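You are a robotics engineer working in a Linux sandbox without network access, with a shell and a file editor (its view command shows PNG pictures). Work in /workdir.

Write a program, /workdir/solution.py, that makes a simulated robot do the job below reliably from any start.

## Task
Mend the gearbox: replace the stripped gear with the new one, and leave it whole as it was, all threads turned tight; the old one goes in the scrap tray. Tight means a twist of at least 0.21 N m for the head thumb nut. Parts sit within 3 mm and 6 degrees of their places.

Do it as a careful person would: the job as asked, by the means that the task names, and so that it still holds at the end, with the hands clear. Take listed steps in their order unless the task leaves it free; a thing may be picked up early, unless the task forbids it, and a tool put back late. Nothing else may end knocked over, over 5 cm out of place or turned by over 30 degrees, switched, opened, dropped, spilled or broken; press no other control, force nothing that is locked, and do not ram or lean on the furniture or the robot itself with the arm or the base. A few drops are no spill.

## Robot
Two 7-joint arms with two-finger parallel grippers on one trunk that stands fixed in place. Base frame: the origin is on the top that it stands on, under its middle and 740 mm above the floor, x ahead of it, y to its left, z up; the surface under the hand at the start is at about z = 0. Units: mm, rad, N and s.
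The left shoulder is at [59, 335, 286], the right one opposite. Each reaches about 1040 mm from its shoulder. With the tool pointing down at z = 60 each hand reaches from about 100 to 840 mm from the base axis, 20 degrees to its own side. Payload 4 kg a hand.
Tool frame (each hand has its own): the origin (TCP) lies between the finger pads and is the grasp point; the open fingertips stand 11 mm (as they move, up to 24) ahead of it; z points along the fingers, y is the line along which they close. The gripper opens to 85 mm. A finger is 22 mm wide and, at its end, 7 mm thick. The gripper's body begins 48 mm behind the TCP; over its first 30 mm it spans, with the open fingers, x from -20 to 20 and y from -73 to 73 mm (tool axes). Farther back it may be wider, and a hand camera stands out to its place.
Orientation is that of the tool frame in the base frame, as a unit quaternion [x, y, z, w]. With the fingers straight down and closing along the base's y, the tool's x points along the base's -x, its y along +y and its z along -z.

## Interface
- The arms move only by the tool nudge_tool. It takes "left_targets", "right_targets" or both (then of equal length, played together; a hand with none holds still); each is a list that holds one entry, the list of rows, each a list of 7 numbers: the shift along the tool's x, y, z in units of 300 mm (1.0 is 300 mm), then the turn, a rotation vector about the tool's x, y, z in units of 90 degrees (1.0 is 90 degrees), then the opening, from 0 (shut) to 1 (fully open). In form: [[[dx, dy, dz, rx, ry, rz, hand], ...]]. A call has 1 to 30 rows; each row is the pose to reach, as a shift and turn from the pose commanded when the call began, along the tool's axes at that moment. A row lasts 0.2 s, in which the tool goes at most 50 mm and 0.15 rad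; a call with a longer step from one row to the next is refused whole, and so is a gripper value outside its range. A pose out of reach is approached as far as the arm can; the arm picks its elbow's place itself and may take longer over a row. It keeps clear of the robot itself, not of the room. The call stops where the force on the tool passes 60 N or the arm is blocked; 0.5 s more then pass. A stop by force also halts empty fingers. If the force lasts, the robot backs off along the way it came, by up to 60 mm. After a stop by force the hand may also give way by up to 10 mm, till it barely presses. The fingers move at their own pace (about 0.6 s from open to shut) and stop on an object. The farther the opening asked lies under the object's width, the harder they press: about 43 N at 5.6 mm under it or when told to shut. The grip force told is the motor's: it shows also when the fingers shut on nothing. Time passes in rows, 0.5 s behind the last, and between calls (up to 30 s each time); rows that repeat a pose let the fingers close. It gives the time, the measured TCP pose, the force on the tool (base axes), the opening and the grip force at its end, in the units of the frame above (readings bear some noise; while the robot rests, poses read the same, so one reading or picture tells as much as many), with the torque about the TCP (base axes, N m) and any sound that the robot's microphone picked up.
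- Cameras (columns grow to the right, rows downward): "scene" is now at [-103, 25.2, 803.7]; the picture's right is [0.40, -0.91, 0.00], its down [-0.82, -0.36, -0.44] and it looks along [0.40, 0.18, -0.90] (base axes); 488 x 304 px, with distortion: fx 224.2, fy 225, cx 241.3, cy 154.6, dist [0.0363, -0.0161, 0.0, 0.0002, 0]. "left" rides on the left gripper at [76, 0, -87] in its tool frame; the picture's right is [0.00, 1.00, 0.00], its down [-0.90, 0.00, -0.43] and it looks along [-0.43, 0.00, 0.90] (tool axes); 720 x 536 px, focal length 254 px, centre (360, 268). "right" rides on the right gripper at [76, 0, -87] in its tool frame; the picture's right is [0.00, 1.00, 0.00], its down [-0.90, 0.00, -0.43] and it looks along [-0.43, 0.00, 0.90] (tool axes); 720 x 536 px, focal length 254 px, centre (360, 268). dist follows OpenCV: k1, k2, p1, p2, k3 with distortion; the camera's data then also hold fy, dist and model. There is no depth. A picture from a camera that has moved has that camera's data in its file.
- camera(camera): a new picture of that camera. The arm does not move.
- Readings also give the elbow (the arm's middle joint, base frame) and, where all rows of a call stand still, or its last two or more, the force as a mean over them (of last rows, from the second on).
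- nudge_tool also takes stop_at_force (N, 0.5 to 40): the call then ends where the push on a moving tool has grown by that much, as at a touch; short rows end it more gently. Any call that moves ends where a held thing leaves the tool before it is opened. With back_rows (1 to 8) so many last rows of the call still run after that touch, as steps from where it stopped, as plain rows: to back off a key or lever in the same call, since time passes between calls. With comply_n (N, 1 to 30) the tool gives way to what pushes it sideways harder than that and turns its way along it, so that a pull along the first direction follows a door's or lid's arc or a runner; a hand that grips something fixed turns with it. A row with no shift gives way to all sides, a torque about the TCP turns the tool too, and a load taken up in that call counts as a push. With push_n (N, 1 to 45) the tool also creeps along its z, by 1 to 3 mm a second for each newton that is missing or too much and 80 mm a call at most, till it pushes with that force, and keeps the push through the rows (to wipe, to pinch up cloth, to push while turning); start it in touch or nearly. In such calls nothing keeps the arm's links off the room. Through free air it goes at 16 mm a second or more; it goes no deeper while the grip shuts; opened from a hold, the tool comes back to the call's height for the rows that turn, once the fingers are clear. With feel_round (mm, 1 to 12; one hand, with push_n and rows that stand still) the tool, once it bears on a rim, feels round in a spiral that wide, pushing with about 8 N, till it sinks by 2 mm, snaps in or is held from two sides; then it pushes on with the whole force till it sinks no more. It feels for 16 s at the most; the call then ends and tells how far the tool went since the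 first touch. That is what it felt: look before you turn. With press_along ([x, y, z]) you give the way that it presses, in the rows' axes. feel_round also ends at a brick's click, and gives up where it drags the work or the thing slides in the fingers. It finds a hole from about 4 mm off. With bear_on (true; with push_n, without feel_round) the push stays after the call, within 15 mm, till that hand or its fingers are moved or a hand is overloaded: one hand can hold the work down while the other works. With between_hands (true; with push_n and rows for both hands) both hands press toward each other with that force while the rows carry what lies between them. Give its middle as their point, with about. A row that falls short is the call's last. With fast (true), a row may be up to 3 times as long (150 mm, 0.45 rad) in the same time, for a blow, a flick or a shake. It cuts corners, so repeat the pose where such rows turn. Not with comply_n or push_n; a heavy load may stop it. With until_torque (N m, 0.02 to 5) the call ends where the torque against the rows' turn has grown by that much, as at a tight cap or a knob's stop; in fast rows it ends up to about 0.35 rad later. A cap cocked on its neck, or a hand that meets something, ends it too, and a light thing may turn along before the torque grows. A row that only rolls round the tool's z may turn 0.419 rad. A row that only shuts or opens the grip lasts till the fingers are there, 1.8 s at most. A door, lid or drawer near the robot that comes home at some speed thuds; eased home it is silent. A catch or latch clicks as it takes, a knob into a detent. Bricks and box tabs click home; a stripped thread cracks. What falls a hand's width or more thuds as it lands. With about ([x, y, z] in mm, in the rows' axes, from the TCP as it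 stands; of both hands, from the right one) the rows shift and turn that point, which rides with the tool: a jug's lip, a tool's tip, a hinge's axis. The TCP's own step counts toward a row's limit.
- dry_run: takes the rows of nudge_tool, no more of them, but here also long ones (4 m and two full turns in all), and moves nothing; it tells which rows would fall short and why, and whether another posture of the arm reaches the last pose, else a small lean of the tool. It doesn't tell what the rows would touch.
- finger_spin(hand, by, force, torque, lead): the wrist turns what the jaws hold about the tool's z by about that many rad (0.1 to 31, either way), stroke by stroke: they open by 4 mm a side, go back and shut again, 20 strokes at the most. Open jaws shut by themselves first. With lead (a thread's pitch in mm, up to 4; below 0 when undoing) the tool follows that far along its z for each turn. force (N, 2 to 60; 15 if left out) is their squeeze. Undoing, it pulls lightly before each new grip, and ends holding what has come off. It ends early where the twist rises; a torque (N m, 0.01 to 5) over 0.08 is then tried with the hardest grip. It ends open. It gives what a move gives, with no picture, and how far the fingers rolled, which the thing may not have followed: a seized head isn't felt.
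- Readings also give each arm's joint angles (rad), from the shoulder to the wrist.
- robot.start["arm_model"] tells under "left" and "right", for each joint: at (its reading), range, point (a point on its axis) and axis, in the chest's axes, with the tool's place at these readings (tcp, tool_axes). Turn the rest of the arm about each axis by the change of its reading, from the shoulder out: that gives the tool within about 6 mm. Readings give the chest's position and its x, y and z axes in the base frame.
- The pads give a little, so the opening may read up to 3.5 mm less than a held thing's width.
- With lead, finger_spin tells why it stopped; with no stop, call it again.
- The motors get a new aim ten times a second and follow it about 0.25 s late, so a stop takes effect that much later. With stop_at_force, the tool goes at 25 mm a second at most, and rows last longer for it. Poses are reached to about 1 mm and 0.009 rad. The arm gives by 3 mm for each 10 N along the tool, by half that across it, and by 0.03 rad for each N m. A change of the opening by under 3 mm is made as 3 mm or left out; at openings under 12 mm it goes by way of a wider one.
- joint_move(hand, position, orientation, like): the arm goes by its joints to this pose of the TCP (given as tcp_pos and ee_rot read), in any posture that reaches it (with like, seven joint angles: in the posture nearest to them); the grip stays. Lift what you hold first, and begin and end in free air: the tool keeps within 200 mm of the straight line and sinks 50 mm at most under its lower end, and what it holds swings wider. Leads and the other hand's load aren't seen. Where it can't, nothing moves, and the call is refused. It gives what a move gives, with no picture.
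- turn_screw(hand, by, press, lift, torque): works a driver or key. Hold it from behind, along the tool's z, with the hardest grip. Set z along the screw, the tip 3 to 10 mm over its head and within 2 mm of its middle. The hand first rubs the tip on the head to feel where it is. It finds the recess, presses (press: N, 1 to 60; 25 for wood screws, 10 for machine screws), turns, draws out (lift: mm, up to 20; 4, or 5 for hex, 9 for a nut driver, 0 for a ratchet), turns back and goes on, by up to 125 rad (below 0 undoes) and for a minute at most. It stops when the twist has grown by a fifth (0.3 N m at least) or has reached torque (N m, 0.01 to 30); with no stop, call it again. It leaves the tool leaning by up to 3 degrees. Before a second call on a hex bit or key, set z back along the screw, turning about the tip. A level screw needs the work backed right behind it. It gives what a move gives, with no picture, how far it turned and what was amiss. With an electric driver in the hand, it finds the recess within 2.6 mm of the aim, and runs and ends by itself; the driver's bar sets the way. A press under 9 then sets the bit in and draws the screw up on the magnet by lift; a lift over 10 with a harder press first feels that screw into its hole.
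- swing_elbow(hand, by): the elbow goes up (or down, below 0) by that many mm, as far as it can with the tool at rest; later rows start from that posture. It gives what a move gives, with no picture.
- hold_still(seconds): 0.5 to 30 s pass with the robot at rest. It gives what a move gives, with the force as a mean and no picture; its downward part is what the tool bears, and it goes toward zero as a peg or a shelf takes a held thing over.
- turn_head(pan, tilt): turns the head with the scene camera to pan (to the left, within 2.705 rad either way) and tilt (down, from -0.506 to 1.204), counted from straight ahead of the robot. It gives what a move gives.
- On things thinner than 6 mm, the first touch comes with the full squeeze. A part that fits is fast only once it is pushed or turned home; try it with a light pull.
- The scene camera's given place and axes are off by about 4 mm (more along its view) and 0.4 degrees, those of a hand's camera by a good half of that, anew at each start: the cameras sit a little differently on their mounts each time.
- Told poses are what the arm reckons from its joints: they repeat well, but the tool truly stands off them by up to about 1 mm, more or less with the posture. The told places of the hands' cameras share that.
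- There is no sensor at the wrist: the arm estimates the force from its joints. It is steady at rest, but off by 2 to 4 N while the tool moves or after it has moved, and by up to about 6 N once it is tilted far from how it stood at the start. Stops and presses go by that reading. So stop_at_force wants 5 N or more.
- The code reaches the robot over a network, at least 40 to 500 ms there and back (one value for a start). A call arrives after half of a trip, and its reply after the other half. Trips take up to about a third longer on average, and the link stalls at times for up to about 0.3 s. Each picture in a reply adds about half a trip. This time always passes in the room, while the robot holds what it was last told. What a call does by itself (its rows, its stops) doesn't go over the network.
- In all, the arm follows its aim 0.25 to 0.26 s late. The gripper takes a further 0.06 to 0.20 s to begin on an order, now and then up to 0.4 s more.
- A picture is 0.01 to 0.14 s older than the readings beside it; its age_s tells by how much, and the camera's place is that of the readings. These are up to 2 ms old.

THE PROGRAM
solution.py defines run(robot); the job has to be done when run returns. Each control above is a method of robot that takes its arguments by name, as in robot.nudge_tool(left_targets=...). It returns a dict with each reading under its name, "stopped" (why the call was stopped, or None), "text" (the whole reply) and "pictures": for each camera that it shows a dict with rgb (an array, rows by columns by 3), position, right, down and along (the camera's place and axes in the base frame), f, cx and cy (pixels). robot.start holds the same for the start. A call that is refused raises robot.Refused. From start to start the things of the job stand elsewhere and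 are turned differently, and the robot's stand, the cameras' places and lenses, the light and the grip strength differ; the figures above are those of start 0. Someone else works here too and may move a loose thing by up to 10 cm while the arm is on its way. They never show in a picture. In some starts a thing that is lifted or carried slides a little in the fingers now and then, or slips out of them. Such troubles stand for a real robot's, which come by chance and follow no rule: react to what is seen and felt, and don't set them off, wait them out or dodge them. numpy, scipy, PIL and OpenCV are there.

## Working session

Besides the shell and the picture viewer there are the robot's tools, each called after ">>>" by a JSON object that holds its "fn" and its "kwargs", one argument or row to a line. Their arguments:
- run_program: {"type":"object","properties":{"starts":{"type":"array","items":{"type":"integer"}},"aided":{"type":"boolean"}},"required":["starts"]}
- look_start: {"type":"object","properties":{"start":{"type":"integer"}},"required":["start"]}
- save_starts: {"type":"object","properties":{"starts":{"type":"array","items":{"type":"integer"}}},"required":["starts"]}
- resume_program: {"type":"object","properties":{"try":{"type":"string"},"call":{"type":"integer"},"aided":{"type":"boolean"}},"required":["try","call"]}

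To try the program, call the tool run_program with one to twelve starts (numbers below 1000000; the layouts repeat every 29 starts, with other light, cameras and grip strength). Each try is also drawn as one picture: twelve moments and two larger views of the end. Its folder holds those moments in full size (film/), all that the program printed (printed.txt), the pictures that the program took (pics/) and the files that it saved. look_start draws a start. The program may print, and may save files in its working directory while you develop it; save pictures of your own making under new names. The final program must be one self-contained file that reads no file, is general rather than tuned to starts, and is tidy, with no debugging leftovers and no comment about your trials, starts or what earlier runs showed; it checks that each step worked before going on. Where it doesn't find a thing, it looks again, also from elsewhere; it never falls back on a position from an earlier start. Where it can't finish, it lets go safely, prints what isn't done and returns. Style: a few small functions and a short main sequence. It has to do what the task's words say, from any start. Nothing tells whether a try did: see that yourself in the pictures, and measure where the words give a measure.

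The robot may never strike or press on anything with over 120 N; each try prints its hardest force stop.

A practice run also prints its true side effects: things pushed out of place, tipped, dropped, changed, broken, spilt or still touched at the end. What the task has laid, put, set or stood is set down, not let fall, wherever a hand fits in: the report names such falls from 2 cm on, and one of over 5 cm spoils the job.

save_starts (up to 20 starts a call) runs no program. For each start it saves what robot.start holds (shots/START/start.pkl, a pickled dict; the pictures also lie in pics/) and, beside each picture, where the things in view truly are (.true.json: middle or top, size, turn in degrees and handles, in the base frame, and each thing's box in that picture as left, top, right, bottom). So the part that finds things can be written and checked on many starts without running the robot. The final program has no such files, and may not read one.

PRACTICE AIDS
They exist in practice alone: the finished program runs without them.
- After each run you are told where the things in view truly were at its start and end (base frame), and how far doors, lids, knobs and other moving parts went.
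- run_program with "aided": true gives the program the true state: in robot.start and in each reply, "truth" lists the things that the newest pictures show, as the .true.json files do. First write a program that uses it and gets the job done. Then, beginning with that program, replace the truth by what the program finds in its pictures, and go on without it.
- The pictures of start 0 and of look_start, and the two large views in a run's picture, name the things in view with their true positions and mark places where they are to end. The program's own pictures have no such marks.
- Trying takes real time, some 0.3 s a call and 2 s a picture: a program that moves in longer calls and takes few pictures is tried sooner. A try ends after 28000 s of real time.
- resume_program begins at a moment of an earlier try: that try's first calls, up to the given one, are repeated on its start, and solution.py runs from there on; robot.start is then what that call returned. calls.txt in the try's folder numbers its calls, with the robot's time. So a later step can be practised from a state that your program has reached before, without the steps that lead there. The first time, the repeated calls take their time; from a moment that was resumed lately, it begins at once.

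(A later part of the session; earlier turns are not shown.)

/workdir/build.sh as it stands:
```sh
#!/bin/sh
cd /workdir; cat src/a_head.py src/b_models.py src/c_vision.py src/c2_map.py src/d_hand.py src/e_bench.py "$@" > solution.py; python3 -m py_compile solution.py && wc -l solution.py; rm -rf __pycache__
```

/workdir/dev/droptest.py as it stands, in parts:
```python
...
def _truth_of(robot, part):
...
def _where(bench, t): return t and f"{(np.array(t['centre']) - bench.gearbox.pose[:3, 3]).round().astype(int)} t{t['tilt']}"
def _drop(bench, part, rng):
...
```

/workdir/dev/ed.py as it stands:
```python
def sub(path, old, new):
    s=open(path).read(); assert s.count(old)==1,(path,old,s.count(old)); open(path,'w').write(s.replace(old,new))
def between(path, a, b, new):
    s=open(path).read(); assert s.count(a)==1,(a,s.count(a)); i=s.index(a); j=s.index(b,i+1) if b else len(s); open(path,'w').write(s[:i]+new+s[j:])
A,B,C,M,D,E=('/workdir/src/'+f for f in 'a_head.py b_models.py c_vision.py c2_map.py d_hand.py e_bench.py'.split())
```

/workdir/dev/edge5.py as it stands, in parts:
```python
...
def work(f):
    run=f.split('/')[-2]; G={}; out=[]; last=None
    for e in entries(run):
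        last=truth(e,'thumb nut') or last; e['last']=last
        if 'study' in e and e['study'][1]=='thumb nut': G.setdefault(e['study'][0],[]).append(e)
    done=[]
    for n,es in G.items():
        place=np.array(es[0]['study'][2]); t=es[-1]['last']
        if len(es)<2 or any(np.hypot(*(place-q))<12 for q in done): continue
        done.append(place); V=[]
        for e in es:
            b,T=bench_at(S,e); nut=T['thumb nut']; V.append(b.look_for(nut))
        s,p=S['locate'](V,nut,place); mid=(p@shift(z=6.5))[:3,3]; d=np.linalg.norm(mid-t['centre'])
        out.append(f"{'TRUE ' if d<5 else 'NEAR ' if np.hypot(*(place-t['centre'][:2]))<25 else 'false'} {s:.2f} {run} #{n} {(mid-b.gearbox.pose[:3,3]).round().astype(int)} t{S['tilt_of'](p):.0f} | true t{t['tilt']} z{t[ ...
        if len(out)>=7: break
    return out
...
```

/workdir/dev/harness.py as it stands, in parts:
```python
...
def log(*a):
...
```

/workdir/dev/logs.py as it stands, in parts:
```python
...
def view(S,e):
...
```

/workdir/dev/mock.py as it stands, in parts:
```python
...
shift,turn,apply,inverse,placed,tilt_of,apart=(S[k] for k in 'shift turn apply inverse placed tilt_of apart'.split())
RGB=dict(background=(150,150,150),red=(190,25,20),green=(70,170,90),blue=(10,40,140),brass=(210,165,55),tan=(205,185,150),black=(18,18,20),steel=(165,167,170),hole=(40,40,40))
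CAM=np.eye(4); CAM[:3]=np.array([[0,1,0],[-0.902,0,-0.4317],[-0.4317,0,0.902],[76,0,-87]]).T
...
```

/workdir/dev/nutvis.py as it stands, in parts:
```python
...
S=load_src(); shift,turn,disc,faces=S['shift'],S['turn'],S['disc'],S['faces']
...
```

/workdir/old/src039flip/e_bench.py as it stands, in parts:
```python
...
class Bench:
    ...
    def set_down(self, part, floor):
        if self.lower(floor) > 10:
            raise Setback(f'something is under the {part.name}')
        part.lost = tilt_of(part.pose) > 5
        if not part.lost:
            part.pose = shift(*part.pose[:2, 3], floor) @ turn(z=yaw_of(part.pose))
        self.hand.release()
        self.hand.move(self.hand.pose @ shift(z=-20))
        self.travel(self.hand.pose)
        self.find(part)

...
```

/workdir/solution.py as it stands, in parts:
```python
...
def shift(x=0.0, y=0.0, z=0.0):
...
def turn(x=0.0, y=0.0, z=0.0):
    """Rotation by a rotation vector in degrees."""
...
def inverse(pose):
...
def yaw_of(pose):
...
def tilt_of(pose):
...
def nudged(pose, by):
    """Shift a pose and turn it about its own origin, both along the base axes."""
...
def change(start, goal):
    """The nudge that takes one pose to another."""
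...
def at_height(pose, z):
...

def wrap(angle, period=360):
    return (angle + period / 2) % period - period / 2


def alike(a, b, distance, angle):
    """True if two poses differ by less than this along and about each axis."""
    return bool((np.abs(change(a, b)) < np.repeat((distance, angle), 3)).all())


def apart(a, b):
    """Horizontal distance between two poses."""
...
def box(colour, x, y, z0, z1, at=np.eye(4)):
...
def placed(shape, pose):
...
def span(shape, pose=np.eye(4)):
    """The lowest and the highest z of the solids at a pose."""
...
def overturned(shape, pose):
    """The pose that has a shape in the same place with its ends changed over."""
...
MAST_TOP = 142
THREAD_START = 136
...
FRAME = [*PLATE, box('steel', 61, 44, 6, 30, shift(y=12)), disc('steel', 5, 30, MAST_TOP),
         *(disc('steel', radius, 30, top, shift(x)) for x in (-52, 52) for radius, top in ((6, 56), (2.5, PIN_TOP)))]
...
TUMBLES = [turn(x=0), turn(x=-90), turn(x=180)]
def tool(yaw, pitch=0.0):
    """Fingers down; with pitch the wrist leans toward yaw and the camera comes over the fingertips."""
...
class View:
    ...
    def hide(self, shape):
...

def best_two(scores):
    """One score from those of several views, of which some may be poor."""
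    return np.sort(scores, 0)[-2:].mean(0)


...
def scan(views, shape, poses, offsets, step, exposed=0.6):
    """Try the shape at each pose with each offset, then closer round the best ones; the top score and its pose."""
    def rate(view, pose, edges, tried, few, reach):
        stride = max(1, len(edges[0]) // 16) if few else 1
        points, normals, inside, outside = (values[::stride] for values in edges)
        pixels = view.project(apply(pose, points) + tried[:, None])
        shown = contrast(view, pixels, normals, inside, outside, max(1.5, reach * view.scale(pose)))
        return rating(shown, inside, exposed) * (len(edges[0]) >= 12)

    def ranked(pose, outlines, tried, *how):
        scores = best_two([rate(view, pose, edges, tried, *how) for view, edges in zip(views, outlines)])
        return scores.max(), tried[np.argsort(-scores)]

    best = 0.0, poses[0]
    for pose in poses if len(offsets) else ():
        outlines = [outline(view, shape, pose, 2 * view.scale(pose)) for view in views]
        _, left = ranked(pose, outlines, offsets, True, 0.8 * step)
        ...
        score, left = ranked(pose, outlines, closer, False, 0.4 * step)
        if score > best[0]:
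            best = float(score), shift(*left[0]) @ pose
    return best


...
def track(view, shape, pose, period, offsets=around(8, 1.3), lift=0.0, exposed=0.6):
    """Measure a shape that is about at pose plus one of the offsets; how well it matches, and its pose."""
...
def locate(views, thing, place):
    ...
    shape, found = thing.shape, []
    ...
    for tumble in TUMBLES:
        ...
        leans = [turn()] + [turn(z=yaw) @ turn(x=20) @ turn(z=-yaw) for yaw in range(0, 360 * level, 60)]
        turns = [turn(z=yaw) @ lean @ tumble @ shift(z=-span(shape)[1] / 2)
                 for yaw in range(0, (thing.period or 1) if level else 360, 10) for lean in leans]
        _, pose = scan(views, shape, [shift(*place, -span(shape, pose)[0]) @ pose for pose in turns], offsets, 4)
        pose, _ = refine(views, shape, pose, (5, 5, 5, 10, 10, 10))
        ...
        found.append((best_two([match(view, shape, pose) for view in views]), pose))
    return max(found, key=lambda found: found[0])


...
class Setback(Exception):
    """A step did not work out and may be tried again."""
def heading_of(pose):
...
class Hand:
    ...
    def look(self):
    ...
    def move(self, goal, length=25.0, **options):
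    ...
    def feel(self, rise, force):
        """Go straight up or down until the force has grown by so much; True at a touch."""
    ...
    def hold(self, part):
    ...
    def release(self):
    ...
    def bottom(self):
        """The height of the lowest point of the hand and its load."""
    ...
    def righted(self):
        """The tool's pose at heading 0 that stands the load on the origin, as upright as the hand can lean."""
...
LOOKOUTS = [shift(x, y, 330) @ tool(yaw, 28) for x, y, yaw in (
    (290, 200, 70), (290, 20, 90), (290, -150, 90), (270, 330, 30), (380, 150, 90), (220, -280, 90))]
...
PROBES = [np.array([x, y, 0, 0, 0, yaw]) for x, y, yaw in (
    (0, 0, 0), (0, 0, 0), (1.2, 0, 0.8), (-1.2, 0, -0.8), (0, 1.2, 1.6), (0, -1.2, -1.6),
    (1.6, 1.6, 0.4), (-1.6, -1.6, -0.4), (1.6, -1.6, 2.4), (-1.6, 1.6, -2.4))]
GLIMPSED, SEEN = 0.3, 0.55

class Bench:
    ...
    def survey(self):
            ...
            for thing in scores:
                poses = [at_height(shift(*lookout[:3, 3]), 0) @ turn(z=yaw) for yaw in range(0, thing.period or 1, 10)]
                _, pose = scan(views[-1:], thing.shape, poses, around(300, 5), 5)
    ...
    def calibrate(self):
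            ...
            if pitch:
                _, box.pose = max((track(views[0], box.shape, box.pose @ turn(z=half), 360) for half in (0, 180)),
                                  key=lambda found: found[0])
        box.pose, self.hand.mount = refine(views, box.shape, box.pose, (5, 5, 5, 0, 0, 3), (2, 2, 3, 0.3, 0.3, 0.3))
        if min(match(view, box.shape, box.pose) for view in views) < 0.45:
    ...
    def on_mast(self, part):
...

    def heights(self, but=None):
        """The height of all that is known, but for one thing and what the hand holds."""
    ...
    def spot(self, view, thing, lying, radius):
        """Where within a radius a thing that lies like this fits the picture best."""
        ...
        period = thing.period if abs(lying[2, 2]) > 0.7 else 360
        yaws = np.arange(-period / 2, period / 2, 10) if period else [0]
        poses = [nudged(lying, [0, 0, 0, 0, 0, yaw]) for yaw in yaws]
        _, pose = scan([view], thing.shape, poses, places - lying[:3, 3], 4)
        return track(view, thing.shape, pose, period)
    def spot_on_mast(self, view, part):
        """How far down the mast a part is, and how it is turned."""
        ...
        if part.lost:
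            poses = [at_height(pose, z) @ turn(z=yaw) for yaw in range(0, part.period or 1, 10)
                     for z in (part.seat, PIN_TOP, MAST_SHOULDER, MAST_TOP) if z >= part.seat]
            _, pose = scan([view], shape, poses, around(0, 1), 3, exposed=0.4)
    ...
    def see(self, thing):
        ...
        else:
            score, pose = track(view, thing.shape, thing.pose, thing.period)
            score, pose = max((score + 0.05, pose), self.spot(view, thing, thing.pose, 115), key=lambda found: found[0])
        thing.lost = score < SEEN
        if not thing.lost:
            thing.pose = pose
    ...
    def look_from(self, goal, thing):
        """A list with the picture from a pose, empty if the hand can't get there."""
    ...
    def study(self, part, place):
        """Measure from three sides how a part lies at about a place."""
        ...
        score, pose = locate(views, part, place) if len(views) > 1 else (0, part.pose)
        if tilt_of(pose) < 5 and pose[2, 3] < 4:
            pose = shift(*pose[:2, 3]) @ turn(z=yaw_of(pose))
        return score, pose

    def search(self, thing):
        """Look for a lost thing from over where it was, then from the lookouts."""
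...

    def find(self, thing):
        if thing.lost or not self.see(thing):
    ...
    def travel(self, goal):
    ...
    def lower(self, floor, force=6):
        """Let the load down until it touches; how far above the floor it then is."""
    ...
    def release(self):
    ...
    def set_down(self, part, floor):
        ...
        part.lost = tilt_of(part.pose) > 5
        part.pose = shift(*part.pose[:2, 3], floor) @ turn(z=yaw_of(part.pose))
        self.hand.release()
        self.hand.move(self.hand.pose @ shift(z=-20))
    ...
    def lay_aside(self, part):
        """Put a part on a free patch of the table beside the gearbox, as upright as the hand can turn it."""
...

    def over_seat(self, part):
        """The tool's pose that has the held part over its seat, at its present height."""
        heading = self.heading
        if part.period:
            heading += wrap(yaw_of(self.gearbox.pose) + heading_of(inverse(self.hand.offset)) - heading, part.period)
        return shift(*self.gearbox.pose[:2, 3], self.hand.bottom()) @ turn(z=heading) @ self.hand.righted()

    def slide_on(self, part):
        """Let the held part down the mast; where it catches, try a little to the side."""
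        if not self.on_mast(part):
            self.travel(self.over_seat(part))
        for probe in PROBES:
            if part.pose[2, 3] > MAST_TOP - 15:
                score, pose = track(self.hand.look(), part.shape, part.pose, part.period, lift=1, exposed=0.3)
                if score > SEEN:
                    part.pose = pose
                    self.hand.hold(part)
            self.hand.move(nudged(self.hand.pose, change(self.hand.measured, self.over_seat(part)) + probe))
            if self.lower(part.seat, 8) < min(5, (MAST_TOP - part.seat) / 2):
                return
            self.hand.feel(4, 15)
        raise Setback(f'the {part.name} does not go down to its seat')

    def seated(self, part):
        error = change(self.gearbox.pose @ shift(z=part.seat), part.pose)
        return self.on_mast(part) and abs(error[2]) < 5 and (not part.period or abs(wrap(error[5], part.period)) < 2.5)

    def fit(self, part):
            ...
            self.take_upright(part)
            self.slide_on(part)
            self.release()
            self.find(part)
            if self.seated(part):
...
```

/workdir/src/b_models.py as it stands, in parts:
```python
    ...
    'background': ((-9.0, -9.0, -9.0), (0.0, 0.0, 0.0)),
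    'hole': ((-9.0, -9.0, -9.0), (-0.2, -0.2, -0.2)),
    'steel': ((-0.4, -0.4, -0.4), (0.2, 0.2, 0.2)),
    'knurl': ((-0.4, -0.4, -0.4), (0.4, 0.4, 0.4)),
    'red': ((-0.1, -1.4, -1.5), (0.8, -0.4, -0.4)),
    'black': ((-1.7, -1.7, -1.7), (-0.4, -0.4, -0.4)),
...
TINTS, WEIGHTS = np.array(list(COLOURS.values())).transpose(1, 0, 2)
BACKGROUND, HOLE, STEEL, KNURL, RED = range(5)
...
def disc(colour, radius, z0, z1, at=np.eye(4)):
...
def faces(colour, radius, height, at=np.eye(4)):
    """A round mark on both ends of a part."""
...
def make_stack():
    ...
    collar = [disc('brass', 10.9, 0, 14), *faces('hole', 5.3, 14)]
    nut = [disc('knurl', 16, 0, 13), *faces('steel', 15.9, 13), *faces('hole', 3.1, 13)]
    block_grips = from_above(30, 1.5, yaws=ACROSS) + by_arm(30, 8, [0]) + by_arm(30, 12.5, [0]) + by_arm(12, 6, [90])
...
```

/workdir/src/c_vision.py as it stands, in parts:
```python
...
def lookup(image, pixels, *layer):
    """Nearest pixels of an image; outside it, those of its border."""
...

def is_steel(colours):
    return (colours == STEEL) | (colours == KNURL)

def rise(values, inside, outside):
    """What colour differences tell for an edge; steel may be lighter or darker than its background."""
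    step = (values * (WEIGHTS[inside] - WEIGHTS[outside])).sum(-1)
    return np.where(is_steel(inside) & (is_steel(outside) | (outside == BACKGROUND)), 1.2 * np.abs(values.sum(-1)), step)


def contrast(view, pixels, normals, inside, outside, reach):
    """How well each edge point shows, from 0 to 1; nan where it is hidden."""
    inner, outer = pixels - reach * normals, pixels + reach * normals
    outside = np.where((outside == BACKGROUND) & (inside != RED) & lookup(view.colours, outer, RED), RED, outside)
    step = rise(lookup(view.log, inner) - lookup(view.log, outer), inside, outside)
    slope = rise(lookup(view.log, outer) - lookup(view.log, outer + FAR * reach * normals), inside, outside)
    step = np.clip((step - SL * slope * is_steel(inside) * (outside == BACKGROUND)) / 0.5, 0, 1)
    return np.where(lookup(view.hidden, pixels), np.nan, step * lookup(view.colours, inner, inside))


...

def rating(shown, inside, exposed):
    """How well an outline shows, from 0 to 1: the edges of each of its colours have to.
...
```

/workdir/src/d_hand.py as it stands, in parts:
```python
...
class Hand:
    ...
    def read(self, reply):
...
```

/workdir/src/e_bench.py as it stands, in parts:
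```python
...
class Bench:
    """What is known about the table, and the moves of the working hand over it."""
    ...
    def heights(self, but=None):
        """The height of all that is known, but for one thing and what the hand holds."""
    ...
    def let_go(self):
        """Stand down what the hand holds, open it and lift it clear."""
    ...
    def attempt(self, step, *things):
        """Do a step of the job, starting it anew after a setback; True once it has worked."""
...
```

```bash
cd /workdir; cat > /tmp/e.py <<'EOF'
exec(open('/workdir/dev/ed.py').read())
between(C,"def is_steel(","def rating(",'''def rise(values, inside, outside):
    """What colour differences tell for an edge; steel may be lighter or darker than its background."""
    step = (values * (WEIGHTS[inside] - WEIGHTS[outside])).sum(-1)
    return np.where(np.isin(inside, (STEEL, KNURL)) & np.isin(outside, (BACKGROUND, KNURL)), 6 * np.abs(step), step)


def contrast(view, pixels, normals, inside, outside, reach):
    """How well each edge point shows, from 0 to 1; nan where it is hidden."""
    inner, outer = pixels - reach * normals, pixels + reach * normals
    outside = np.where((outside == BACKGROUND) & (inside != RED) & lookup(view.colours, outer, RED), RED, outside)
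    step = np.clip(rise(lookup(view.log, inner) - lookup(view.log, outer), inside, outside) / 0.5, 0, 1)
    return np.where(lookup(view.hidden, pixels), np.nan, step * lookup(view.colours, inner, inside))


''')
sub(B,"(0.4, 0.4, 0.4)),\n    'red'","(-0.2, -0.2, -0.2)),\n    'red'")
sub(B,"disc('knurl', 16, 0, 13), *faces('steel', 15.9, 13)","disc('knurl', 16.05, 0, 13), *faces('steel', 16, 13)")
s=open('/workdir/dev/edge5.py').read()
s=s.replace("d{d:.1f} ","d{d:.1f} sunk{S['sunk'](b.heights(nut),mid[None]):.0f} deep{S['sunk'](b.heights(nut),S['apply'](p,S['cloud'](nut.shape))):.0f} ").replace("[-4:-1]","[-12:]")
open('/workdir/dev/edge5.py','w').write(s)
EOF
python3 /tmp/e.py; ./build.sh; export OMP_NUM_THREADS=1; python3 dev/edge5.py; python3 dev/nutvis.py; python3 dev/edge4.py
```

```text
1169 solution.py
TRUE  0.73 027_start89 #9 [  67 -198   17] t88 | true t90 z15 d2.8 sunk-17 deep-0 [0.46, 0.78, 0.69]
TRUE  0.76 026_start80 #10 [-98 118  15] t84 | true t90 z15 d2.0 sunk-15 deep2 [0.44, 0.48, 0.64, 0.89]
TRUE  0.80 026_start81 #9 [  14 -180   14] t89 | true t90 z15 d0.9 sunk-14 deep2 [0.44, 0.55, 0.72, 0.88]
TRUE  0.82 039_start86 #17 [-128  123   18] t89 | true t90 z15 d3.1 sunk-18 deep-2 [0.78, 0.87, 0.72]
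TRUE  0.91 027_start83 #19 [-57 -37  24] t94 | true t90 z23 d2.0 sunk-18 deep-2 [0.87, 0.94, 0.59]
flat ['0.70', '0.85', '0.85', '0.87', '0.89', '0.89', '0.89', '0.89', '0.90', '0.90', '0.90', '0.91', '0.92', '0.92', '0.93', '0.93', '0.94', '0.94', '0.95', '0.96', '0.96', '0.97', '0.99']
false ['0.29', '0.37', '0.37', '0.39', '0.43', '0.44', '0.44', '0.46', '0.46', '0.49', '0.50', '0.51', '0.51', '0.54', '0.56', '0.57', '0.59', '0.63', '0.72', '0.73', '0.93']
false 0.49 041_start106 #47 [ 50 -62  11] t24 | true t180 z7 d48.7 sunk-5 deep26 [0.56, 0.42, 0.31]
false 0.50 039_start86 #34 [-22 -55  13] t99 | true t90 z15 d208.0 sunk17 deep123 [0.31, 0.45, 0.55]
false 0.51 027_start84 #19 [ 33 -29  54] t85 | true t180 z7 d267.2 sunk-24 deep3 [0.41, 0.5, 0.53]
false 0.51 027_start89 #30 [50  5 21] t23 | true t90 z15 d206.2 sunk21 deep33 [0.48, 0.54, 0.17]
false 0.54 027_start83 #9 [ 38 -74  21] t88 | true t90 z23 d100.7 sunk-15 deep1 [0.46, 0.25, 0.62]
false 0.56 038_start86 #44 [-322   55   21] t34 | true t90 z15 d177.0 sunk-21 deep-7 [0.62, 0.49]
false 0.57 027_start84 #32 [-17 -64  32] t94 | true t180 z7 d210.7 sunk-26 deep110 [0.63, 0.32, 0.51]
false 0.59 027_start84 #36 [53 75 17] t89 | true t180 z7 d317.0 sunk-11 deep5 [0.68, 0.35, 0.49]
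false 0.63 027_start84 #9 [ 61 -63  13] t80 | true t180 z7 d287.4 sunk-7 deep31 [0.36, 0.68, 0.58]
false 0.72 027_start89 #21 [59 57 14] t83 | true t90 z15 d257.7 sunk-8 deep31 [0.23, 0.69, 0.76]
false 0.73 039_start86 #26 [-58  48  11] t91 | true t90 z15 d103.4 sunk-5 deep11 [0.75, 0.21, 0.71]
false 0.93 039_start86 #4 [-128   47    8] t179 | true t180 z157 d202.1 sunk-8 deep-2 [0.86, 0.96, 0.9]
0 ('held', 0) 9 [-0.16  0.27 -0.95  0.96] [0.18 0.52 0.5  0.02] min 0.93
0 ('held', 30) 8 [ 0.21 -0.33  0.18  0.95] [0.53 0.76 0.71 0.02] min 0.92
0 ('mast', 0) 23 [ 0.13  1.26 -1.93  0.93] [0.38 0.92 1.16 0.07] min 0.69
0 ('mast', 30) 8 [ 0.18 -0.35  1.46  0.97] [0.49 0.55 0.92 0.01] min 0.96
0 ('table', 0) 14 [-0.09 -0.35 -0.5   0.85] [0.68 0.54 0.   0.06] min 0.76
0 ('table', 30) 8 [-0.07 -0.11 -0.5   0.9 ] [0.69 0.66 0.   0.05] min 0.77
039_start86 #8 in view 0.52@[358 -22] 0.55@[ 283 -120] 0.40@[285 -63]
039_start86 #12 in view 0.59@[297 -59] 0.64@[ 355 -158] 0.59@[297 -59]
039_start86 #16 in view 0.43@HIT 0.46@HIT 0.37@HIT
039_start86 #21 in view 0.39@[285 -63] 0.39@[290 -48] 0.39@[285 -63]
039_start86 #25 in view 0.67@[281 -38] 0.78@[253 -26] 0.68@[281 -39]
039_start86 #29 in view 0.54@[ 577 -245] 0.68@[ 585 -240] 0.72@[ 597 -246]
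039_start86 #33 in view 0.68@[362 -27] 0.53@[ 346 -158] 0.68@[362 -27]
039_start86 #37 in view 0.71@[357 -97] 0.69@[292 -46] 0.27@[355 -99]

027_start89 #8 in view 0.66@HIT 0.58@[ 356 -156] 0.66@HIT
027_start89 #12 in view 0.28@HIT 0.49@[ 293 -142] 0.27@HIT
027_start89 #16 in view 0.91@HIT 0.56@[411  83] 0.91@HIT
027_start89 #20 in view 0.63@HIT 0.83@[ 288 -123] 0.78@HIT
027_start89 #24 in view 0.70@[365 -23] 0.85@[ 373 -147] 0.70@[365 -23]
027_start89 #29 in view 0.56@[ 302 -127] 0.57@[379 -69] 0.59@[ 302 -127]
027_start89 #33 in view 0.93@HIT 0.52@[ 376 -275] 0.93@HIT
027_start89 #38 in view 0.62@HIT 0.20@[ 563 -307] 0.62@HIT
038_start86 #39 in view 0.54@[ 292 -131] 0.55@[ 286 -118] 0.51@[ 292 -131]
038_start86 #43 in view 0.57@[293 -25] 0.52@[277 -47] 0.23@[290 -61]
038_start86 #46 in view 0.99@[293 161] 0.50@[424 101] 0.99@[293 161]
038_start86 #51 in view 0.99@[296 163] 0.53@[437 171] 0.99@[296 163]
```

```bash
cd /workdir; cat > /tmp/e.py <<'EOF'
exec(open('/workdir/dev/ed.py').read())
sub(A,'''def alike(a, b''','''def yaws(period):
    """Turns that show a shape of this period in all its ways, none more than need be."""
    return np.arange(-period / 2, period / 2, 10) if period else [0]


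def alike(a, b''')
sub(A,'''def wrap(angle''','''def upright(pose, z):
    return shift(*pose[:2, 3], z) @ turn(z=yaw_of(pose))


def wrap(angle''')
sub(C,'''def best_two(scores):''','''def best(*findings):
    """Of pairs of a score and a pose, the one with the top score."""
    return max(findings, key=lambda finding: finding[0])


def best_two(scores):''')
sub(C,"    best = 0.0, poses[0]\n","    found = 0.0, poses[0]\n")
sub(C,'''        if score > best[0]:
            best = float(score), shift(*left[0]) @ pose
    return best
''','''        found = best(found, (float(score), shift(*left[0]) @ pose))
    return found
''')
sub(C,'''        turns = [turn(z=yaw) @ lean @ tumble @ shift(z=-span(shape)[1] / 2)
                 for yaw in range(0, (thing.period or 1) if level else 360, 10) for lean in leans]
''','''        turns = [turn(z=yaw_of(thing.pose) + yaw) @ lean @ tumble @ shift(z=-span(shape)[1] / 2)
                 for yaw in yaws(thing.period if level else 360) for lean in leans]
''')
sub(C,"    return max(found, key=lambda found: found[0])","    return best(*found)")
sub(E,"GLIMPSED, SEEN = 0.3, 0.55","GLIMPSED, SEEN, SURE = 0.3, 0.55, 0.78")
sub(E,"poses = [at_height(shift(*lookout[:3, 3]), 0) @ turn(z=yaw) for yaw in range(0, thing.period or 1, 10)]","poses = [shift(*lookout[:2, 3]) @ turn(z=yaw) for yaw in yaws(thing.period)]")
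sub(E,'''                _, box.pose = max((track(views[0], box.shape, box.pose @ turn(z=half), 360) for half in (0, 180)),
                                  key=lambda found: found[0])
''','''                _, box.pose = best(*(track(views[0], box.shape, box.pose @ turn(z=half), 360) for half in (0, 180)))
''')
sub(E,'''    def heights(self, but=None):''','''    def by_gearbox(self, pose):
        return apart(pose, self.gearbox.pose) < 105

    def assembly(self):
        """The solids of the gearbox as it now stands."""
        parts = [part for part in (self.new, *self.built) if not part.lost and self.on_mast(part)]
        return placed(FRAME, self.gearbox.pose) + [solid for part in parts for solid in placed(part.shape, part.pose)]

    def heights(self, but=None):''')
sub(E,'''        yaws = np.arange(-period / 2, period / 2, 10) if period else [0]
        poses = [nudged(lying, [0, 0, 0, 0, 0, yaw]) for yaw in yaws]
''','''        poses = [nudged(lying, [0, 0, 0, 0, 0, yaw]) for yaw in yaws(period)]
''')
sub(E,"for yaw in range(0, part.period or 1, 10)\n","for yaw in yaws(part.period)\n")
sub(E,'''        else:
            score, pose = track(view, thing.shape, thing.pose, thing.period)
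            score, pose = max((score + 0.05, pose), self.spot(view, thing, thing.pose, 115), key=lambda found: found[0])
''','''        else:
            view.hide([] if self.by_gearbox(thing.pose) else self.assembly())
            score, pose = track(view, thing.shape, thing.pose, thing.period)
            score, pose = best((score + 0.05, pose), self.spot(view, thing, thing.pose, 115))
''')
sub(E,'''        if tilt_of(pose) < 5 and pose[2, 3] < 4:
            pose = shift(*pose[:2, 3]) @ turn(z=yaw_of(pose))
        return score, pose
''','''        return score, upright(pose, 0) if tilt_of(pose) < 10 and pose[2, 3] < 4 else pose
''')
between(E,"    def search(self, thing):","    def find(self",'''    def glimpse(self, view, thing, radius):
        """Where a thing that may have tumbled fits the picture best."""
        ways = TUMBLES if thing.seat else TUMBLES[:1]
        found = [self.spot(view, thing, upright(thing.pose, 0) @ way, radius) for way in ways]
        return best(*((score - tilt_of(pose) / 1000, pose) for score, pose in found))

    def sight(self, view, part, radius):
        """Where a part is, on the mast or else by a closer look; one that shows against the table goes first."""
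        (score, pose), on_mast = self.glimpse(view, part, radius), self.spot_on_mast(view, part)
        if on_mast[0] > max(SEEN, 0.85 * score):
            return SURE, on_mast[1]
        view.hide(self.assembly())
        score, pose = best((0.7 * score, pose), self.glimpse(view, part, radius))
        middle = pose @ shift(z=span(part.shape)[1] / 2)
        return self.study(part, middle[:2, 3]) if score > GLIMPSED else (score, pose)

    def search(self, thing):
        """Look for a lost thing from over where it was, then from the lookouts; the gearbox misleads easily."""
        above = [(shift(*thing.pose[:2, 3], 220) @ tool(yaw, 30), 200) for yaw in (self.heading, 0)]
        doubts = []
        for lookout, radius in above + [(pose, 500) for pose in LOOKOUTS]:
            for view in self.look_from(lookout, thing):
                view.hide([disc('steel', 15, 0, 15, shift(*pose[:2, 3])) for score, pose in doubts if score > GLIMPSED])
                score, pose = (self.sight if thing.seat else self.glimpse)(view, thing, radius)
                if score >= (SURE if self.by_gearbox(pose) else SEEN):
                    thing.pose, thing.lost = pose, False
                    return
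                doubts.append((score, pose))
        score, pose = best((0, None), *doubts)
        if score < SEEN:
            raise Setback(f'the {thing.name} is not to be seen')
        thing.pose, thing.lost = pose, False

''')
sub(E,'''        part.pose = shift(*part.pose[:2, 3], floor) @ turn(z=yaw_of(part.pose))
''','''        if not part.lost:
            part.pose = upright(part.pose, floor)
''')
between(E,"    def over_seat(self, part):","    def seated(",'''    def over_seat(self, part):
        """The tool's pose that has the held part over its seat at its present height, turned as it was if it can."""
        askew = wrap(yaw_of(self.gearbox.pose) + heading_of(inverse(self.hand.offset)) - self.heading)
        if part.period and abs(askew) > 80:
            askew = wrap(askew, part.period)
        heading = self.heading + askew * bool(part.period)
        return shift(*self.gearbox.pose[:2, 3], self.hand.bottom()) @ turn(z=heading) @ self.hand.righted()

    def slide_on(self, part):
        """Let the held part down the mast, a little to the side where it catches; how far over its seat it ends."""
        if not self.on_mast(part):
            self.travel(self.over_seat(part))
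        for probe in PROBES:
            if part.pose[2, 3] > MAST_TOP - 15:
                score, pose = track(self.hand.look(), part.shape, part.pose, part.period, lift=1, exposed=0.3)
                if score > SEEN:
                    part.pose = pose
                    self.hand.hold(part)
            self.hand.move(nudged(self.hand.pose, change(self.hand.measured, self.over_seat(part)) + probe))
            gap = self.lower(part.seat, 8)
            if gap < min(5, (MAST_TOP - part.seat) / 2):
                return gap
            self.hand.feel(4, 15)
        raise Setback(f'the {part.name} does not go down to its seat')

''')
sub(E,'''            self.slide_on(part)
            self.release()
''','''            if self.slide_on(part) < -3 and part.seat == THREAD_START:
                self.lay_aside(part)
                part.pose = overturned(part.shape, part.pose)
                raise Setback('the nut slides over its thread, so it is upside down')
            self.release()
''')
EOF
python3 /tmp/e.py; ./build.sh; grep -n "yaws" solution.py | head -30; awk 'length>120' solution.py
```

```text
1205 solution.py
75:def yaws(period):
236:def clasp(width, frames, pitch, yaws, depth=6):
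237:    """A grip with the wrist toward one of the yaws and the fingertips this far past the origin of one of the frames."""
239:    return Grip(width, [frame @ tool(yaw + 180 * (pitch < 0), pitch) @ reach for frame in frames for yaw in yaws])
242:def from_above(width, lip, pitches=(30, 0), yaws=ALL_ROUND):
245:    return [clasp(width, [shift(z=z)], pitch, yaws, 10) for pitch, z in zip(pitches, heights)]
248:def by_rim(width, z, yaws=ALL_ROUND):
250:    return [clasp(width, [shift(z=z)], pitch, yaws) for pitch in (55, 90, -120, -140, -165)]
267:    block_grips = from_above(30, 1.5, yaws=ACROSS) + by_arm(30, 8, [0]) + by_arm(30, 12.5, [0]) + by_arm(12, 6, [90])
268:    rotor_grips = (from_above(30, 7, yaws=(0, 180, 20, 160, 200, 340)) + by_arm(16, 20, (0, 70, 90))
502:                 for yaw in yaws(thing.period if level else 360) for lean in leans]
780:                poses = [shift(*lookout[:2, 3]) @ turn(z=yaw) for yaw in yaws(thing.period)]
841:        poses = [nudged(lying, [0, 0, 0, 0, 0, yaw]) for yaw in yaws(period)]
853:            poses = [at_height(pose, z) @ turn(z=yaw) for yaw in yaws(part.period)
```

```bash
cd /workdir; cat > /tmp/e.py <<'EOF'
exec(open('/workdir/dev/ed.py').read())
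import re
for p in (A,C,E):
    s=open(p).read(); s=re.sub(r'\byaws\((period|thing|part)',r'all_yaws(\1',s); open(p,'w').write(s)
sub(E,"        return best(*((score - tilt_of(pose) / 1000, pose) for score, pose in found))","        return max(found, key=lambda finding: finding[0] - tilt_of(finding[1]) / 1000)")
EOF
python3 /tmp/e.py; cat > dev/nuttest2.py <<'EOF'

def _run(robot):
    global print
    bench = Bench(robot); rng = np.random.default_rng(int(robot.start['pictures']['left']['rgb'].sum()))
    notes = []; nut = bench.stack[-1]
    def print(*a): log(*a); notes.append(str(a[-1]).replace('the ', '').replace('thumb ', '')[:22])
    if not (bench.attempt(bench.survey) and bench.attempt(bench.unscrew, nut)): return builtins.print(notes)
    nut.seat = THREAD_START
    for k in range(3):
        if _S['t'] > 1000: break
        if not bench.attempt(lambda part: _drop(bench, part, rng), nut): return builtins.print('no drop', notes)
        a = _where(bench, _truth_of(robot, nut)); log('DROPPED', a); t = _S['t']; notes.clear()
        try: bench.let_go()
        except Setback: pass
        ok = bench.attempt(bench.fit, nut)
        end = _truth_of(robot, nut); log('RESULT', ok, _where(bench, end))
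        builtins.print(a, 'OK' if ok else 'FAIL', _where(bench, end), f"{_S['t'] - t:.0f}s", *notes)
        if not ok: break
EOF
./build.sh && OMP_NUM_THREADS=1 timeout 500 python3 dev/mock.py "[drop('rotor head',1),drop('thumb nut',1,90)]" | tail; ./build.sh dev/harness.py dev/droptest.py dev/nuttest2.py
```

```text
1205 solution.py
1343 solution.py
Traceback (most recent call last):
  File "/workdir/dev/mock.py", line 76, in <module>
    m=Mock(eval(sys.argv[1]) if len(sys.argv)>1 else ()); S['run'](m)
  File "/workdir/dev/mock.py", line 17, in __init__
    s.start=s.reply(); s.start['pictures']={k:s.pic(k) for k in s.T}; s.start['arm_model']={k:dict(point=[[60,y,-128],[59,y,0]]) for k,y in(('left',330),('right',-330))}
                                              ~~~~~^^^
  File "/workdir/dev/mock.py", line 28, in pic
    if q[:,2].max()>1: S['fill'](im,(q[:,:2]/np.maximum(q[:,2:],1)*254.2+[360,268])*2-0.5,RGB[c])
                                                                                          ~~~^^^
KeyError: 'knurl'
```

```bash
cd /workdir; sed -i 's/steel=(165,167,170),/steel=(165,167,170),knurl=(190,190,192),/' dev/mock.py; ./build.sh && time OMP_NUM_THREADS=1 timeout 500 python3 dev/mock.py "[drop('rotor head',1),drop('thumb nut',1,90)]" | tail; ./build.sh dev/harness.py dev/droptest.py dev/nuttest2.py
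```

```text
1205 solution.py
Not done: lay aside shaft collar
Not done: lay aside bearing block
Not done: scrap stripped gear
Not done: fit new gear
Not done: fit bearing block
Not done: fit shaft collar
Not done: fit swash plate
Not done: fit rotor head
Not done: screw on thumb nut
t 608 [('stripp', [0.0, 0.0, 0.0, 0.0, 0.0, 0.0]), ('bearin', [0.0, 0.0, 0.0, 0.0, 0.0, 0.0]), ('shaft ', [0.0, 0.0, 0.0, 0.0, 0.0, 0.0]), ('swash ', [0.0, 0.0, 0.0, 0.0, 0.0, 0.0]), ('rotor ', [0.0, 0.0, 0.0, 0.0, 0.0, 0.0]), ('thumb ', [-115.0, -160.0, -120.0, -98.0, 45.0, 98.0]), ('new ge', [-115.0, 170.0, -32.0, 0.0, 0.0, 90.0])]
1343 solution.py
real	6m55.100s
user	6m48.495s
sys	0m5.357s
```

```bash
cd /workdir; ./build.sh && time OMP_NUM_THREADS=1 timeout 500 python3 dev/mock.py "[drop('rotor head',1)]" | tail; ./build.sh dev/harness.py dev/droptest.py dev/nuttest2.py
```

```text
1205 solution.py
MOCK: slip rotor head
Setback: the rotor head slipped out of the fingers
The gearbox is mended.
t 334 [('stripp', [-50.0, 372.0, -28.0, 0.0, 0.0, -45.0]), ('bearin', [-0.0, -0.0, 0.0, 0.0, 0.0, 0.0]), ('shaft ', [-0.0, -0.0, 0.0, 0.0, 0.0, -0.0]), ('swash ', [-0.0, -0.0, 0.0, 0.0, 0.0, -0.0]), ('rotor ', [0.0, -0.0, 0.0, 0.0, 0.0, -0.0]), ('thumb ', [0.0, -0.0, -12.0, 0.0, 0.0, 30.0]), ('new ge', [-0.0, -0.0, 0.0, -0.0, -0.0, -165.0])]
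1343 solution.py
real	0m55.662s
user	0m54.624s
sys	0m1.008s
```

>>> {"fn": "run_program", "kwargs": {
  "starts": [118,119,120,121,122,123],
  "aided": true
}}

```text
start 118: the program ran to its end; ended at 574 s after 206 calls; force stops 0; side effects: none; picture: runs/043_start118/film.png
truly, at the start (base frame, mm): new gear middle [193.0, 65.0, 12.0], turned 178.0 degrees; bearing block middle [315.0, -90.0, 62.0], turned -90.0 degrees; swash plate middle [310.0, -90.0, 91.0], turned -90.0 degrees; rotor head middle [315.0, -90.0, 115.0], turned -90.0 degrees; head thumb nut middle [315.0, -90.0, 136.0], turned -90.0 degrees; stripped gear middle [315.0, -90.0, 44.0], turned -90.0 degrees; scrap tray top [253.0, 325.0, 4.0], turned -127.0 degrees; tail rotor middle [620.0, 125.0, 541.0], turned to -0.0 degrees (shut 0.0, open 360.0); leaflet middle [516.0, 22.0, 133.0], turned -77.0 degrees; blue tool box lid middle [623.0, -445.0, 270.0], turned to -0.0 degrees (shut 0.0, open 100.0); blue tool box middle [631.0, -448.0, 115.0], turned 65.0 degrees; scrap tray middle [253.0, 325.0, 13.0], turned -127.0 degrees; folded orange t-shirt middle [320.0, -473.0, 31.0], turned -89.0 degrees; folded orange t-shirt middle [328.0, -468.0, 10.0], turned -91.0 degrees
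truly, at the end (base frame, mm): new gear middle [193.0, 65.0, 12.0], turned 178.0 degrees; bearing block middle [315.0, -90.0, 62.0], turned -90.0 degrees; swash plate middle [310.0, -89.0, 91.0], turned -88.0 degrees; rotor head middle [315.0, -89.0, 115.0], turned -88.0 degrees; head thumb nut middle [327.0, -350.0, 15.0], turned -170.0 degrees; stripped gear middle [315.0, -90.0, 44.0], turned -90.0 degrees; scrap tray top [253.0, 325.0, 4.0], turned -127.0 degrees; folded orange t-shirt middle [320.0, -473.0, 31.0], turned -89.0 degrees; folded orange t-shirt middle [329.0, -469.0, 10.0], turned -91.0 degrees; blue tool box middle [631.0, -448.0, 115.0], turned 65.0 degrees; blue tool box lid middle [623.0, -445.0, 270.0], turned to -0.0 degrees (shut 0.0, open 100.0); leaflet middle [532.0, 16.0, 133.0], turned -75.0 degrees; open day tray middle [105.0, -560.0, 13.0], turned -90.0 degrees
truly, parts that move: tail rotor turns from 0 (shut) to 360 (open) degrees: -0 at the start, -0 to -0 on the way, -0 at the end; blue tool box lid turns from 0 (shut) to 100 (open) degrees: -0 at the start, -0 to -0 on the way, -0 at the end
[ -96 -107    7] t0 OK [ -1  -1 142] t0 50s
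[  11 -261   15] t90 FAIL [  11 -261   15] t90 236s fingers cannot get at  fingers cannot get at  fingers cannot get at  fingers cannot get at  fingers cannot get at  fingers cannot get at

start 119: the program ran to its end; ended at 2201 s after 1068 calls; force stops 0; side effects: none; picture: runs/043_start119/film.png
truly, at the start (base frame, mm): new gear middle [166.0, -13.0, 12.0], turned 51.0 degrees; bearing block middle [315.0, -90.0, 62.0], turned -90.0 degrees; swash plate middle [310.0, -90.0, 91.0], turned -90.0 degrees; rotor head middle [315.0, -90.0, 115.0], turned -90.0 degrees; head thumb nut middle [315.0, -90.0, 136.0], turned -90.0 degrees; stripped gear middle [315.0, -90.0, 44.0], turned -90.0 degrees; scrap tray top [219.0, 324.0, 4.0], turned -64.0 degrees; leaflet middle [512.0, -36.0, 133.0], turned -84.0 degrees; blue tool box lid middle [623.0, -445.0, 270.0], turned to -0.0 degrees (shut 0.0, open 100.0); blue tool box middle [631.0, -448.0, 115.0], turned 65.0 degrees
truly, at the end (base frame, mm): new gear middle [166.0, -13.0, 12.0], turned 51.0 degrees; bearing block middle [315.0, -90.0, 62.0], turned -90.0 degrees; shaft collar middle [315.0, -90.0, 75.0], turned -90.0 degrees; swash plate middle [310.0, -90.0, 91.0], turned -90.0 degrees; rotor head middle [315.0, -90.0, 115.0], turned -90.0 degrees; head thumb nut middle [193.0, -23.0, 15.0], turned -137.0 degrees; stripped gear middle [315.0, -90.0, 44.0], turned -90.0 degrees; scrap tray top [219.0, 324.0, 4.0], turned -64.0 degrees; leaflet middle [560.0, -39.0, 133.0], turned -82.0 degrees; blue tool box lid middle [623.0, -445.0, 270.0], turned to -0.0 degrees (shut 0.0, open 100.0); scrap tray middle [219.0, 324.0, 13.0], turned -64.0 degrees; folded orange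 t-shirt middle [320.0, -473.0, 31.0], turned -89.0 degrees; folded orange t-shirt middle [328.0, -468.0, 10.0], turned -91.0 degrees; blue tool box middle [631.0, -448.0, 115.0], turned 65.0 degrees
truly, parts that move: blue tool box lid turns from 0 (shut) to 100 (open) degrees: -0 at the start, -0 to -0 on the way, -0 at the end
[ 29 -99   7] t0 OK [ -1  -1 142] t0 95s fingers cannot get at 
[   2 -213    7] t180 OK [ -1  -1 142] t0 613s nut slides over its th nut is not to be seen fingers cannot get at  nut slides over its th nut slides over its th
[-123   66   15] t0 FAIL [-123   66   15] t0 1196s nut is not to be seen fingers cannot get at  fingers cannot get at  fingers cannot get at  fingers cannot get at  fingers cannot get at

start 120: the program ran to its end; ended at 652 s after 261 calls; force stops 0; side effects: none; picture: runs/043_start120/film.png
truly, at the start (base frame, mm): new gear middle [167.0, 193.0, 12.0], turned 156.0 degrees; bearing block middle [315.0, -90.0, 62.0], turned -90.0 degrees; swash plate middle [310.0, -90.0, 91.0], turned -90.0 degrees; rotor head middle [315.0, -90.0, 115.0], turned -90.0 degrees; head thumb nut middle [315.0, -90.0, 136.0], turned -90.0 degrees; stripped gear middle [315.0, -90.0, 44.0], turned -90.0 degrees; scrap tray top [315.0, 352.0, 4.0], turned -87.0 degrees; leaflet middle [527.0, 138.0, 133.0], turned -86.0 degrees; blue tool box lid middle [623.0, -445.0, 270.0], turned to -0.0 degrees (shut 0.0, open 100.0); scrap tray middle [315.0, 352.0, 13.0], turned -87.0 degrees
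truly, at the end (base frame, mm): new gear middle [167.0, 193.0, 12.0], turned 156.0 degrees; bearing block middle [315.0, -90.0, 62.0], turned -90.0 degrees; swash plate middle [310.0, -90.0, 91.0], turned -90.0 degrees; rotor head middle [315.0, -90.0, 115.0], turned -90.0 degrees; head thumb nut middle [315.0, -90.0, 142.0], turned -167.0 degrees; stripped gear middle [315.0, -90.0, 44.0], turned -90.0 degrees; scrap tray top [315.0, 352.0, 4.0], turned -87.0 degrees; leaflet middle [527.0, 138.0, 133.0], turned -86.0 degrees; blue tool box lid middle [623.0, -445.0, 270.0], turned to -0.0 degrees (shut 0.0, open 100.0); folded orange t-shirt middle [320.0, -473.0, 31.0], turned -89.0 degrees; folded orange t-shirt middle [328.0, -468.0, 10.0], turned -91.0 degrees; blue tool box middle [631.0, -448.0, 115.0], turned 65.0 degrees
truly, parts that move: blue tool box lid turns from 0 (shut) to 100 (open) degrees: -0 at the start, -0 to -0 on the way, -0 at the end
[-124   20    7] t0 OK [  1  -1 142] t0 53s
[-175  -61    7] t0 OK [  1  -1 142] t0 50s
[ -51 -117    7] t180 OK [  1  -1 142] t0 236s nut slides over its th

start 121: the program ran to its end; ended at 526 s after 166 calls; force stops 0; side effects: rotor head is still touched; picture: runs/043_start121/film.png
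truly, at the start (base frame, mm): new gear middle [158.0, 120.0, 12.0], turned -50.0 degrees; bearing block middle [265.0, -90.0, 62.0], turned -90.0 degrees; swash plate middle [260.0, -90.0, 91.0], turned -90.0 degrees; rotor head middle [265.0, -90.0, 115.0], turned -90.0 degrees; head thumb nut middle [265.0, -90.0, 136.0], turned -90.0 degrees; stripped gear middle [265.0, -90.0, 44.0], turned -90.0 degrees; scrap tray top [241.0, 279.0, 4.0], turned -95.0 degrees; tail rotor middle [570.0, 124.0, 541.0], turned to -0.0 degrees (shut 0.0, open 360.0); leaflet middle [492.0, -9.0, 133.0], turned -91.0 degrees; scrap tray middle [241.0, 279.0, 13.0], turned -95.0 degrees; blue tool box lid middle [573.0, -445.0, 270.0], turned to -0.0 degrees (shut 0.0, open 100.0)
truly, at the end (base frame, mm): new gear middle [158.0, 120.0, 12.0], turned -50.0 degrees; bearing block middle [265.0, -90.0, 62.0], turned -90.0 degrees; shaft collar middle [265.0, -90.0, 75.0], turned -90.0 degrees; swash plate middle [260.0, -90.0, 91.0], turned -90.0 degrees; rotor head middle [265.0, -90.0, 115.0], turned -90.0 degrees; head thumb nut middle [203.0, -96.0, 15.0], turned 22.0 degrees; stripped gear middle [265.0, -90.0, 44.0], turned -90.0 degrees; scrap tray top [241.0, 279.0, 4.0], turned -95.0 degrees; blue tool box lid middle [573.0, -445.0, 270.0], turned to -0.0 degrees (shut 0.0, open 100.0); leaflet middle [492.0, -9.0, 133.0], turned -91.0 degrees; scrap tray middle [241.0, 279.0, 13.0], turned -95.0 degrees; folded orange t-shirt middle [278.0, -468.0, 10.0], turned -91.0 degrees; folded orange t-shirt middle [270.0, -473.0, 31.0], turned -89.0 degrees; blue tool box middle [581.0, -448.0, 115.0], turned 65.0 degrees
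truly, parts that move: tail rotor turns from 0 (shut) to 360 (open) degrees: -0 at the start, -0 to -0 on the way, -0 at the end; blue tool box lid turns from 0 (shut) to 100 (open) degrees: -0 at the start, -0 to -0 on the way, -0 at the end
[-63  -6  15] t0 FAIL [-63  -6  15] t0 247s fingers met something  fingers met something  fingers met something  fingers met something  fingers met something  fingers met something

start 122: the program ran to its end; ended at 888 s after 354 calls; force stops 0; side effects: none; picture: runs/043_start122/film.png
truly, at the start (base frame, mm): new gear middle [172.0, 34.0, 12.0], turned -131.0 degrees; bearing block middle [315.0, -140.0, 62.0], turned -90.0 degrees; swash plate middle [310.0, -140.0, 91.0], turned -90.0 degrees; rotor head middle [315.0, -140.0, 115.0], turned -90.0 degrees; head thumb nut middle [315.0, -140.0, 136.0], turned -90.0 degrees; stripped gear middle [315.0, -140.0, 44.0], turned -90.0 degrees; scrap tray top [288.0, 285.0, 4.0], turned -73.0 degrees; blue tool box lid middle [623.0, -495.0, 270.0], turned to -0.0 degrees (shut 0.0, open 100.0); leaflet middle [556.0, -64.0, 133.0], turned -81.0 degrees; blue tool box middle [631.0, -498.0, 115.0], turned 65.0 degrees; scrap tray middle [288.0, 285.0, 13.0], turned -73.0 degrees; folded orange t-shirt middle [320.0, -523.0, 31.0], turned -89.0 degrees; folded orange t-shirt middle [329.0, -518.0, 10.0], turned -91.0 degrees
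truly, at the end (base frame, mm): new gear middle [172.0, 34.0, 12.0], turned -131.0 degrees; bearing block middle [315.0, -140.0, 62.0], turned -90.0 degrees; swash plate middle [310.0, -140.0, 91.0], turned -90.0 degrees; rotor head middle [315.0, -140.0, 115.0], turned -90.0 degrees; head thumb nut middle [315.0, -140.0, 142.0], turned 67.0 degrees; stripped gear middle [315.0, -140.0, 44.0], turned -90.0 degrees; scrap tray top [288.0, 285.0, 4.0], turned -73.0 degrees; leaflet middle [556.0, -64.0, 133.0], turned -81.0 degrees; blue tool box lid middle [623.0, -495.0, 270.0], turned to -0.0 degrees (shut 0.0, open 100.0); folded orange t-shirt middle [320.0, -523.0, 31.0], turned -89.0 degrees; folded orange t-shirt middle [329.0, -518.0, 10.0], turned -91.0 degrees; blue tool box middle [631.0, -498.0, 115.0], turned 65.0 degrees
truly, parts that move: blue tool box lid turns from 0 (shut) to 100 (open) degrees: -0 at the start, -0 to -0 on the way, -0 at the end
[-99  93   7] t180 OK [ -1  -1 142] t0 237s nut slides over its th
[  10 -169    7] t0 OK [ -1  -1 142] t0 72s
[ -45 -100    7] t180 OK [ -1  -1 142] t0 269s nut slides over its th

start 123: the program ran to its end; ended at 636 s after 238 calls; force stops 0; side effects: none; picture: runs/043_start123/film.png
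truly, at the start (base frame, mm): new gear middle [195.0, 69.0, 12.0], turned -61.0 degrees; bearing block middle [265.0, -140.0, 62.0], turned -90.0 degrees; swash plate middle [260.0, -140.0, 91.0], turned -90.0 degrees; rotor head middle [265.0, -140.0, 115.0], turned -90.0 degrees; head thumb nut middle [265.0, -140.0, 136.0], turned -90.0 degrees; stripped gear middle [265.0, -140.0, 44.0], turned -90.0 degrees; scrap tray top [248.0, 261.0, 4.0], turned -95.0 degrees; leaflet middle [535.0, -75.0, 133.0], turned -86.0 degrees; blue tool box lid middle [573.0, -495.0, 270.0], turned to -0.0 degrees (shut 0.0, open 100.0); scrap tray middle [248.0, 261.0, 13.0], turned -95.0 degrees; blue tool box middle [581.0, -498.0, 115.0], turned 65.0 degrees
truly, at the end (base frame, mm): new gear middle [195.0, 69.0, 12.0], turned -61.0 degrees; bearing block middle [265.0, -140.0, 62.0], turned -90.0 degrees; swash plate middle [260.0, -140.0, 91.0], turned -90.0 degrees; rotor head middle [265.0, -140.0, 115.0], turned -90.0 degrees; head thumb nut middle [265.0, -140.0, 142.0], turned -113.0 degrees; stripped gear middle [265.0, -140.0, 44.0], turned -90.0 degrees; scrap tray top [248.0, 261.0, 4.0], turned -95.0 degrees; leaflet middle [535.0, -75.0, 133.0], turned -86.0 degrees; blue tool box lid middle [573.0, -495.0, 270.0], turned to -0.0 degrees (shut 0.0, open 100.0); folded orange t-shirt middle [270.0, -523.0, 31.0], turned -89.0 degrees; blue tool box middle [581.0, -498.0, 115.0], turned 65.0 degrees; folded orange t-shirt middle [278.0, -518.0, 10.0], turned -91.0 degrees; scrap tray middle [248.0, 261.0, 13.0], turned -95.0 degrees
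truly, parts that move: blue tool box lid turns from 0 (shut) to 100 (open) degrees: -0 at the start, -0 to -0 on the way, -0 at the end
[-112  145    7] t0 OK [  0   0 142] t0 52s
[-78 -95  15] t90 OK [  0   0 142] t0 199s fingers cannot get at 
[  23 -124    7] t0 OK [  0   0 142] t0 72s
```

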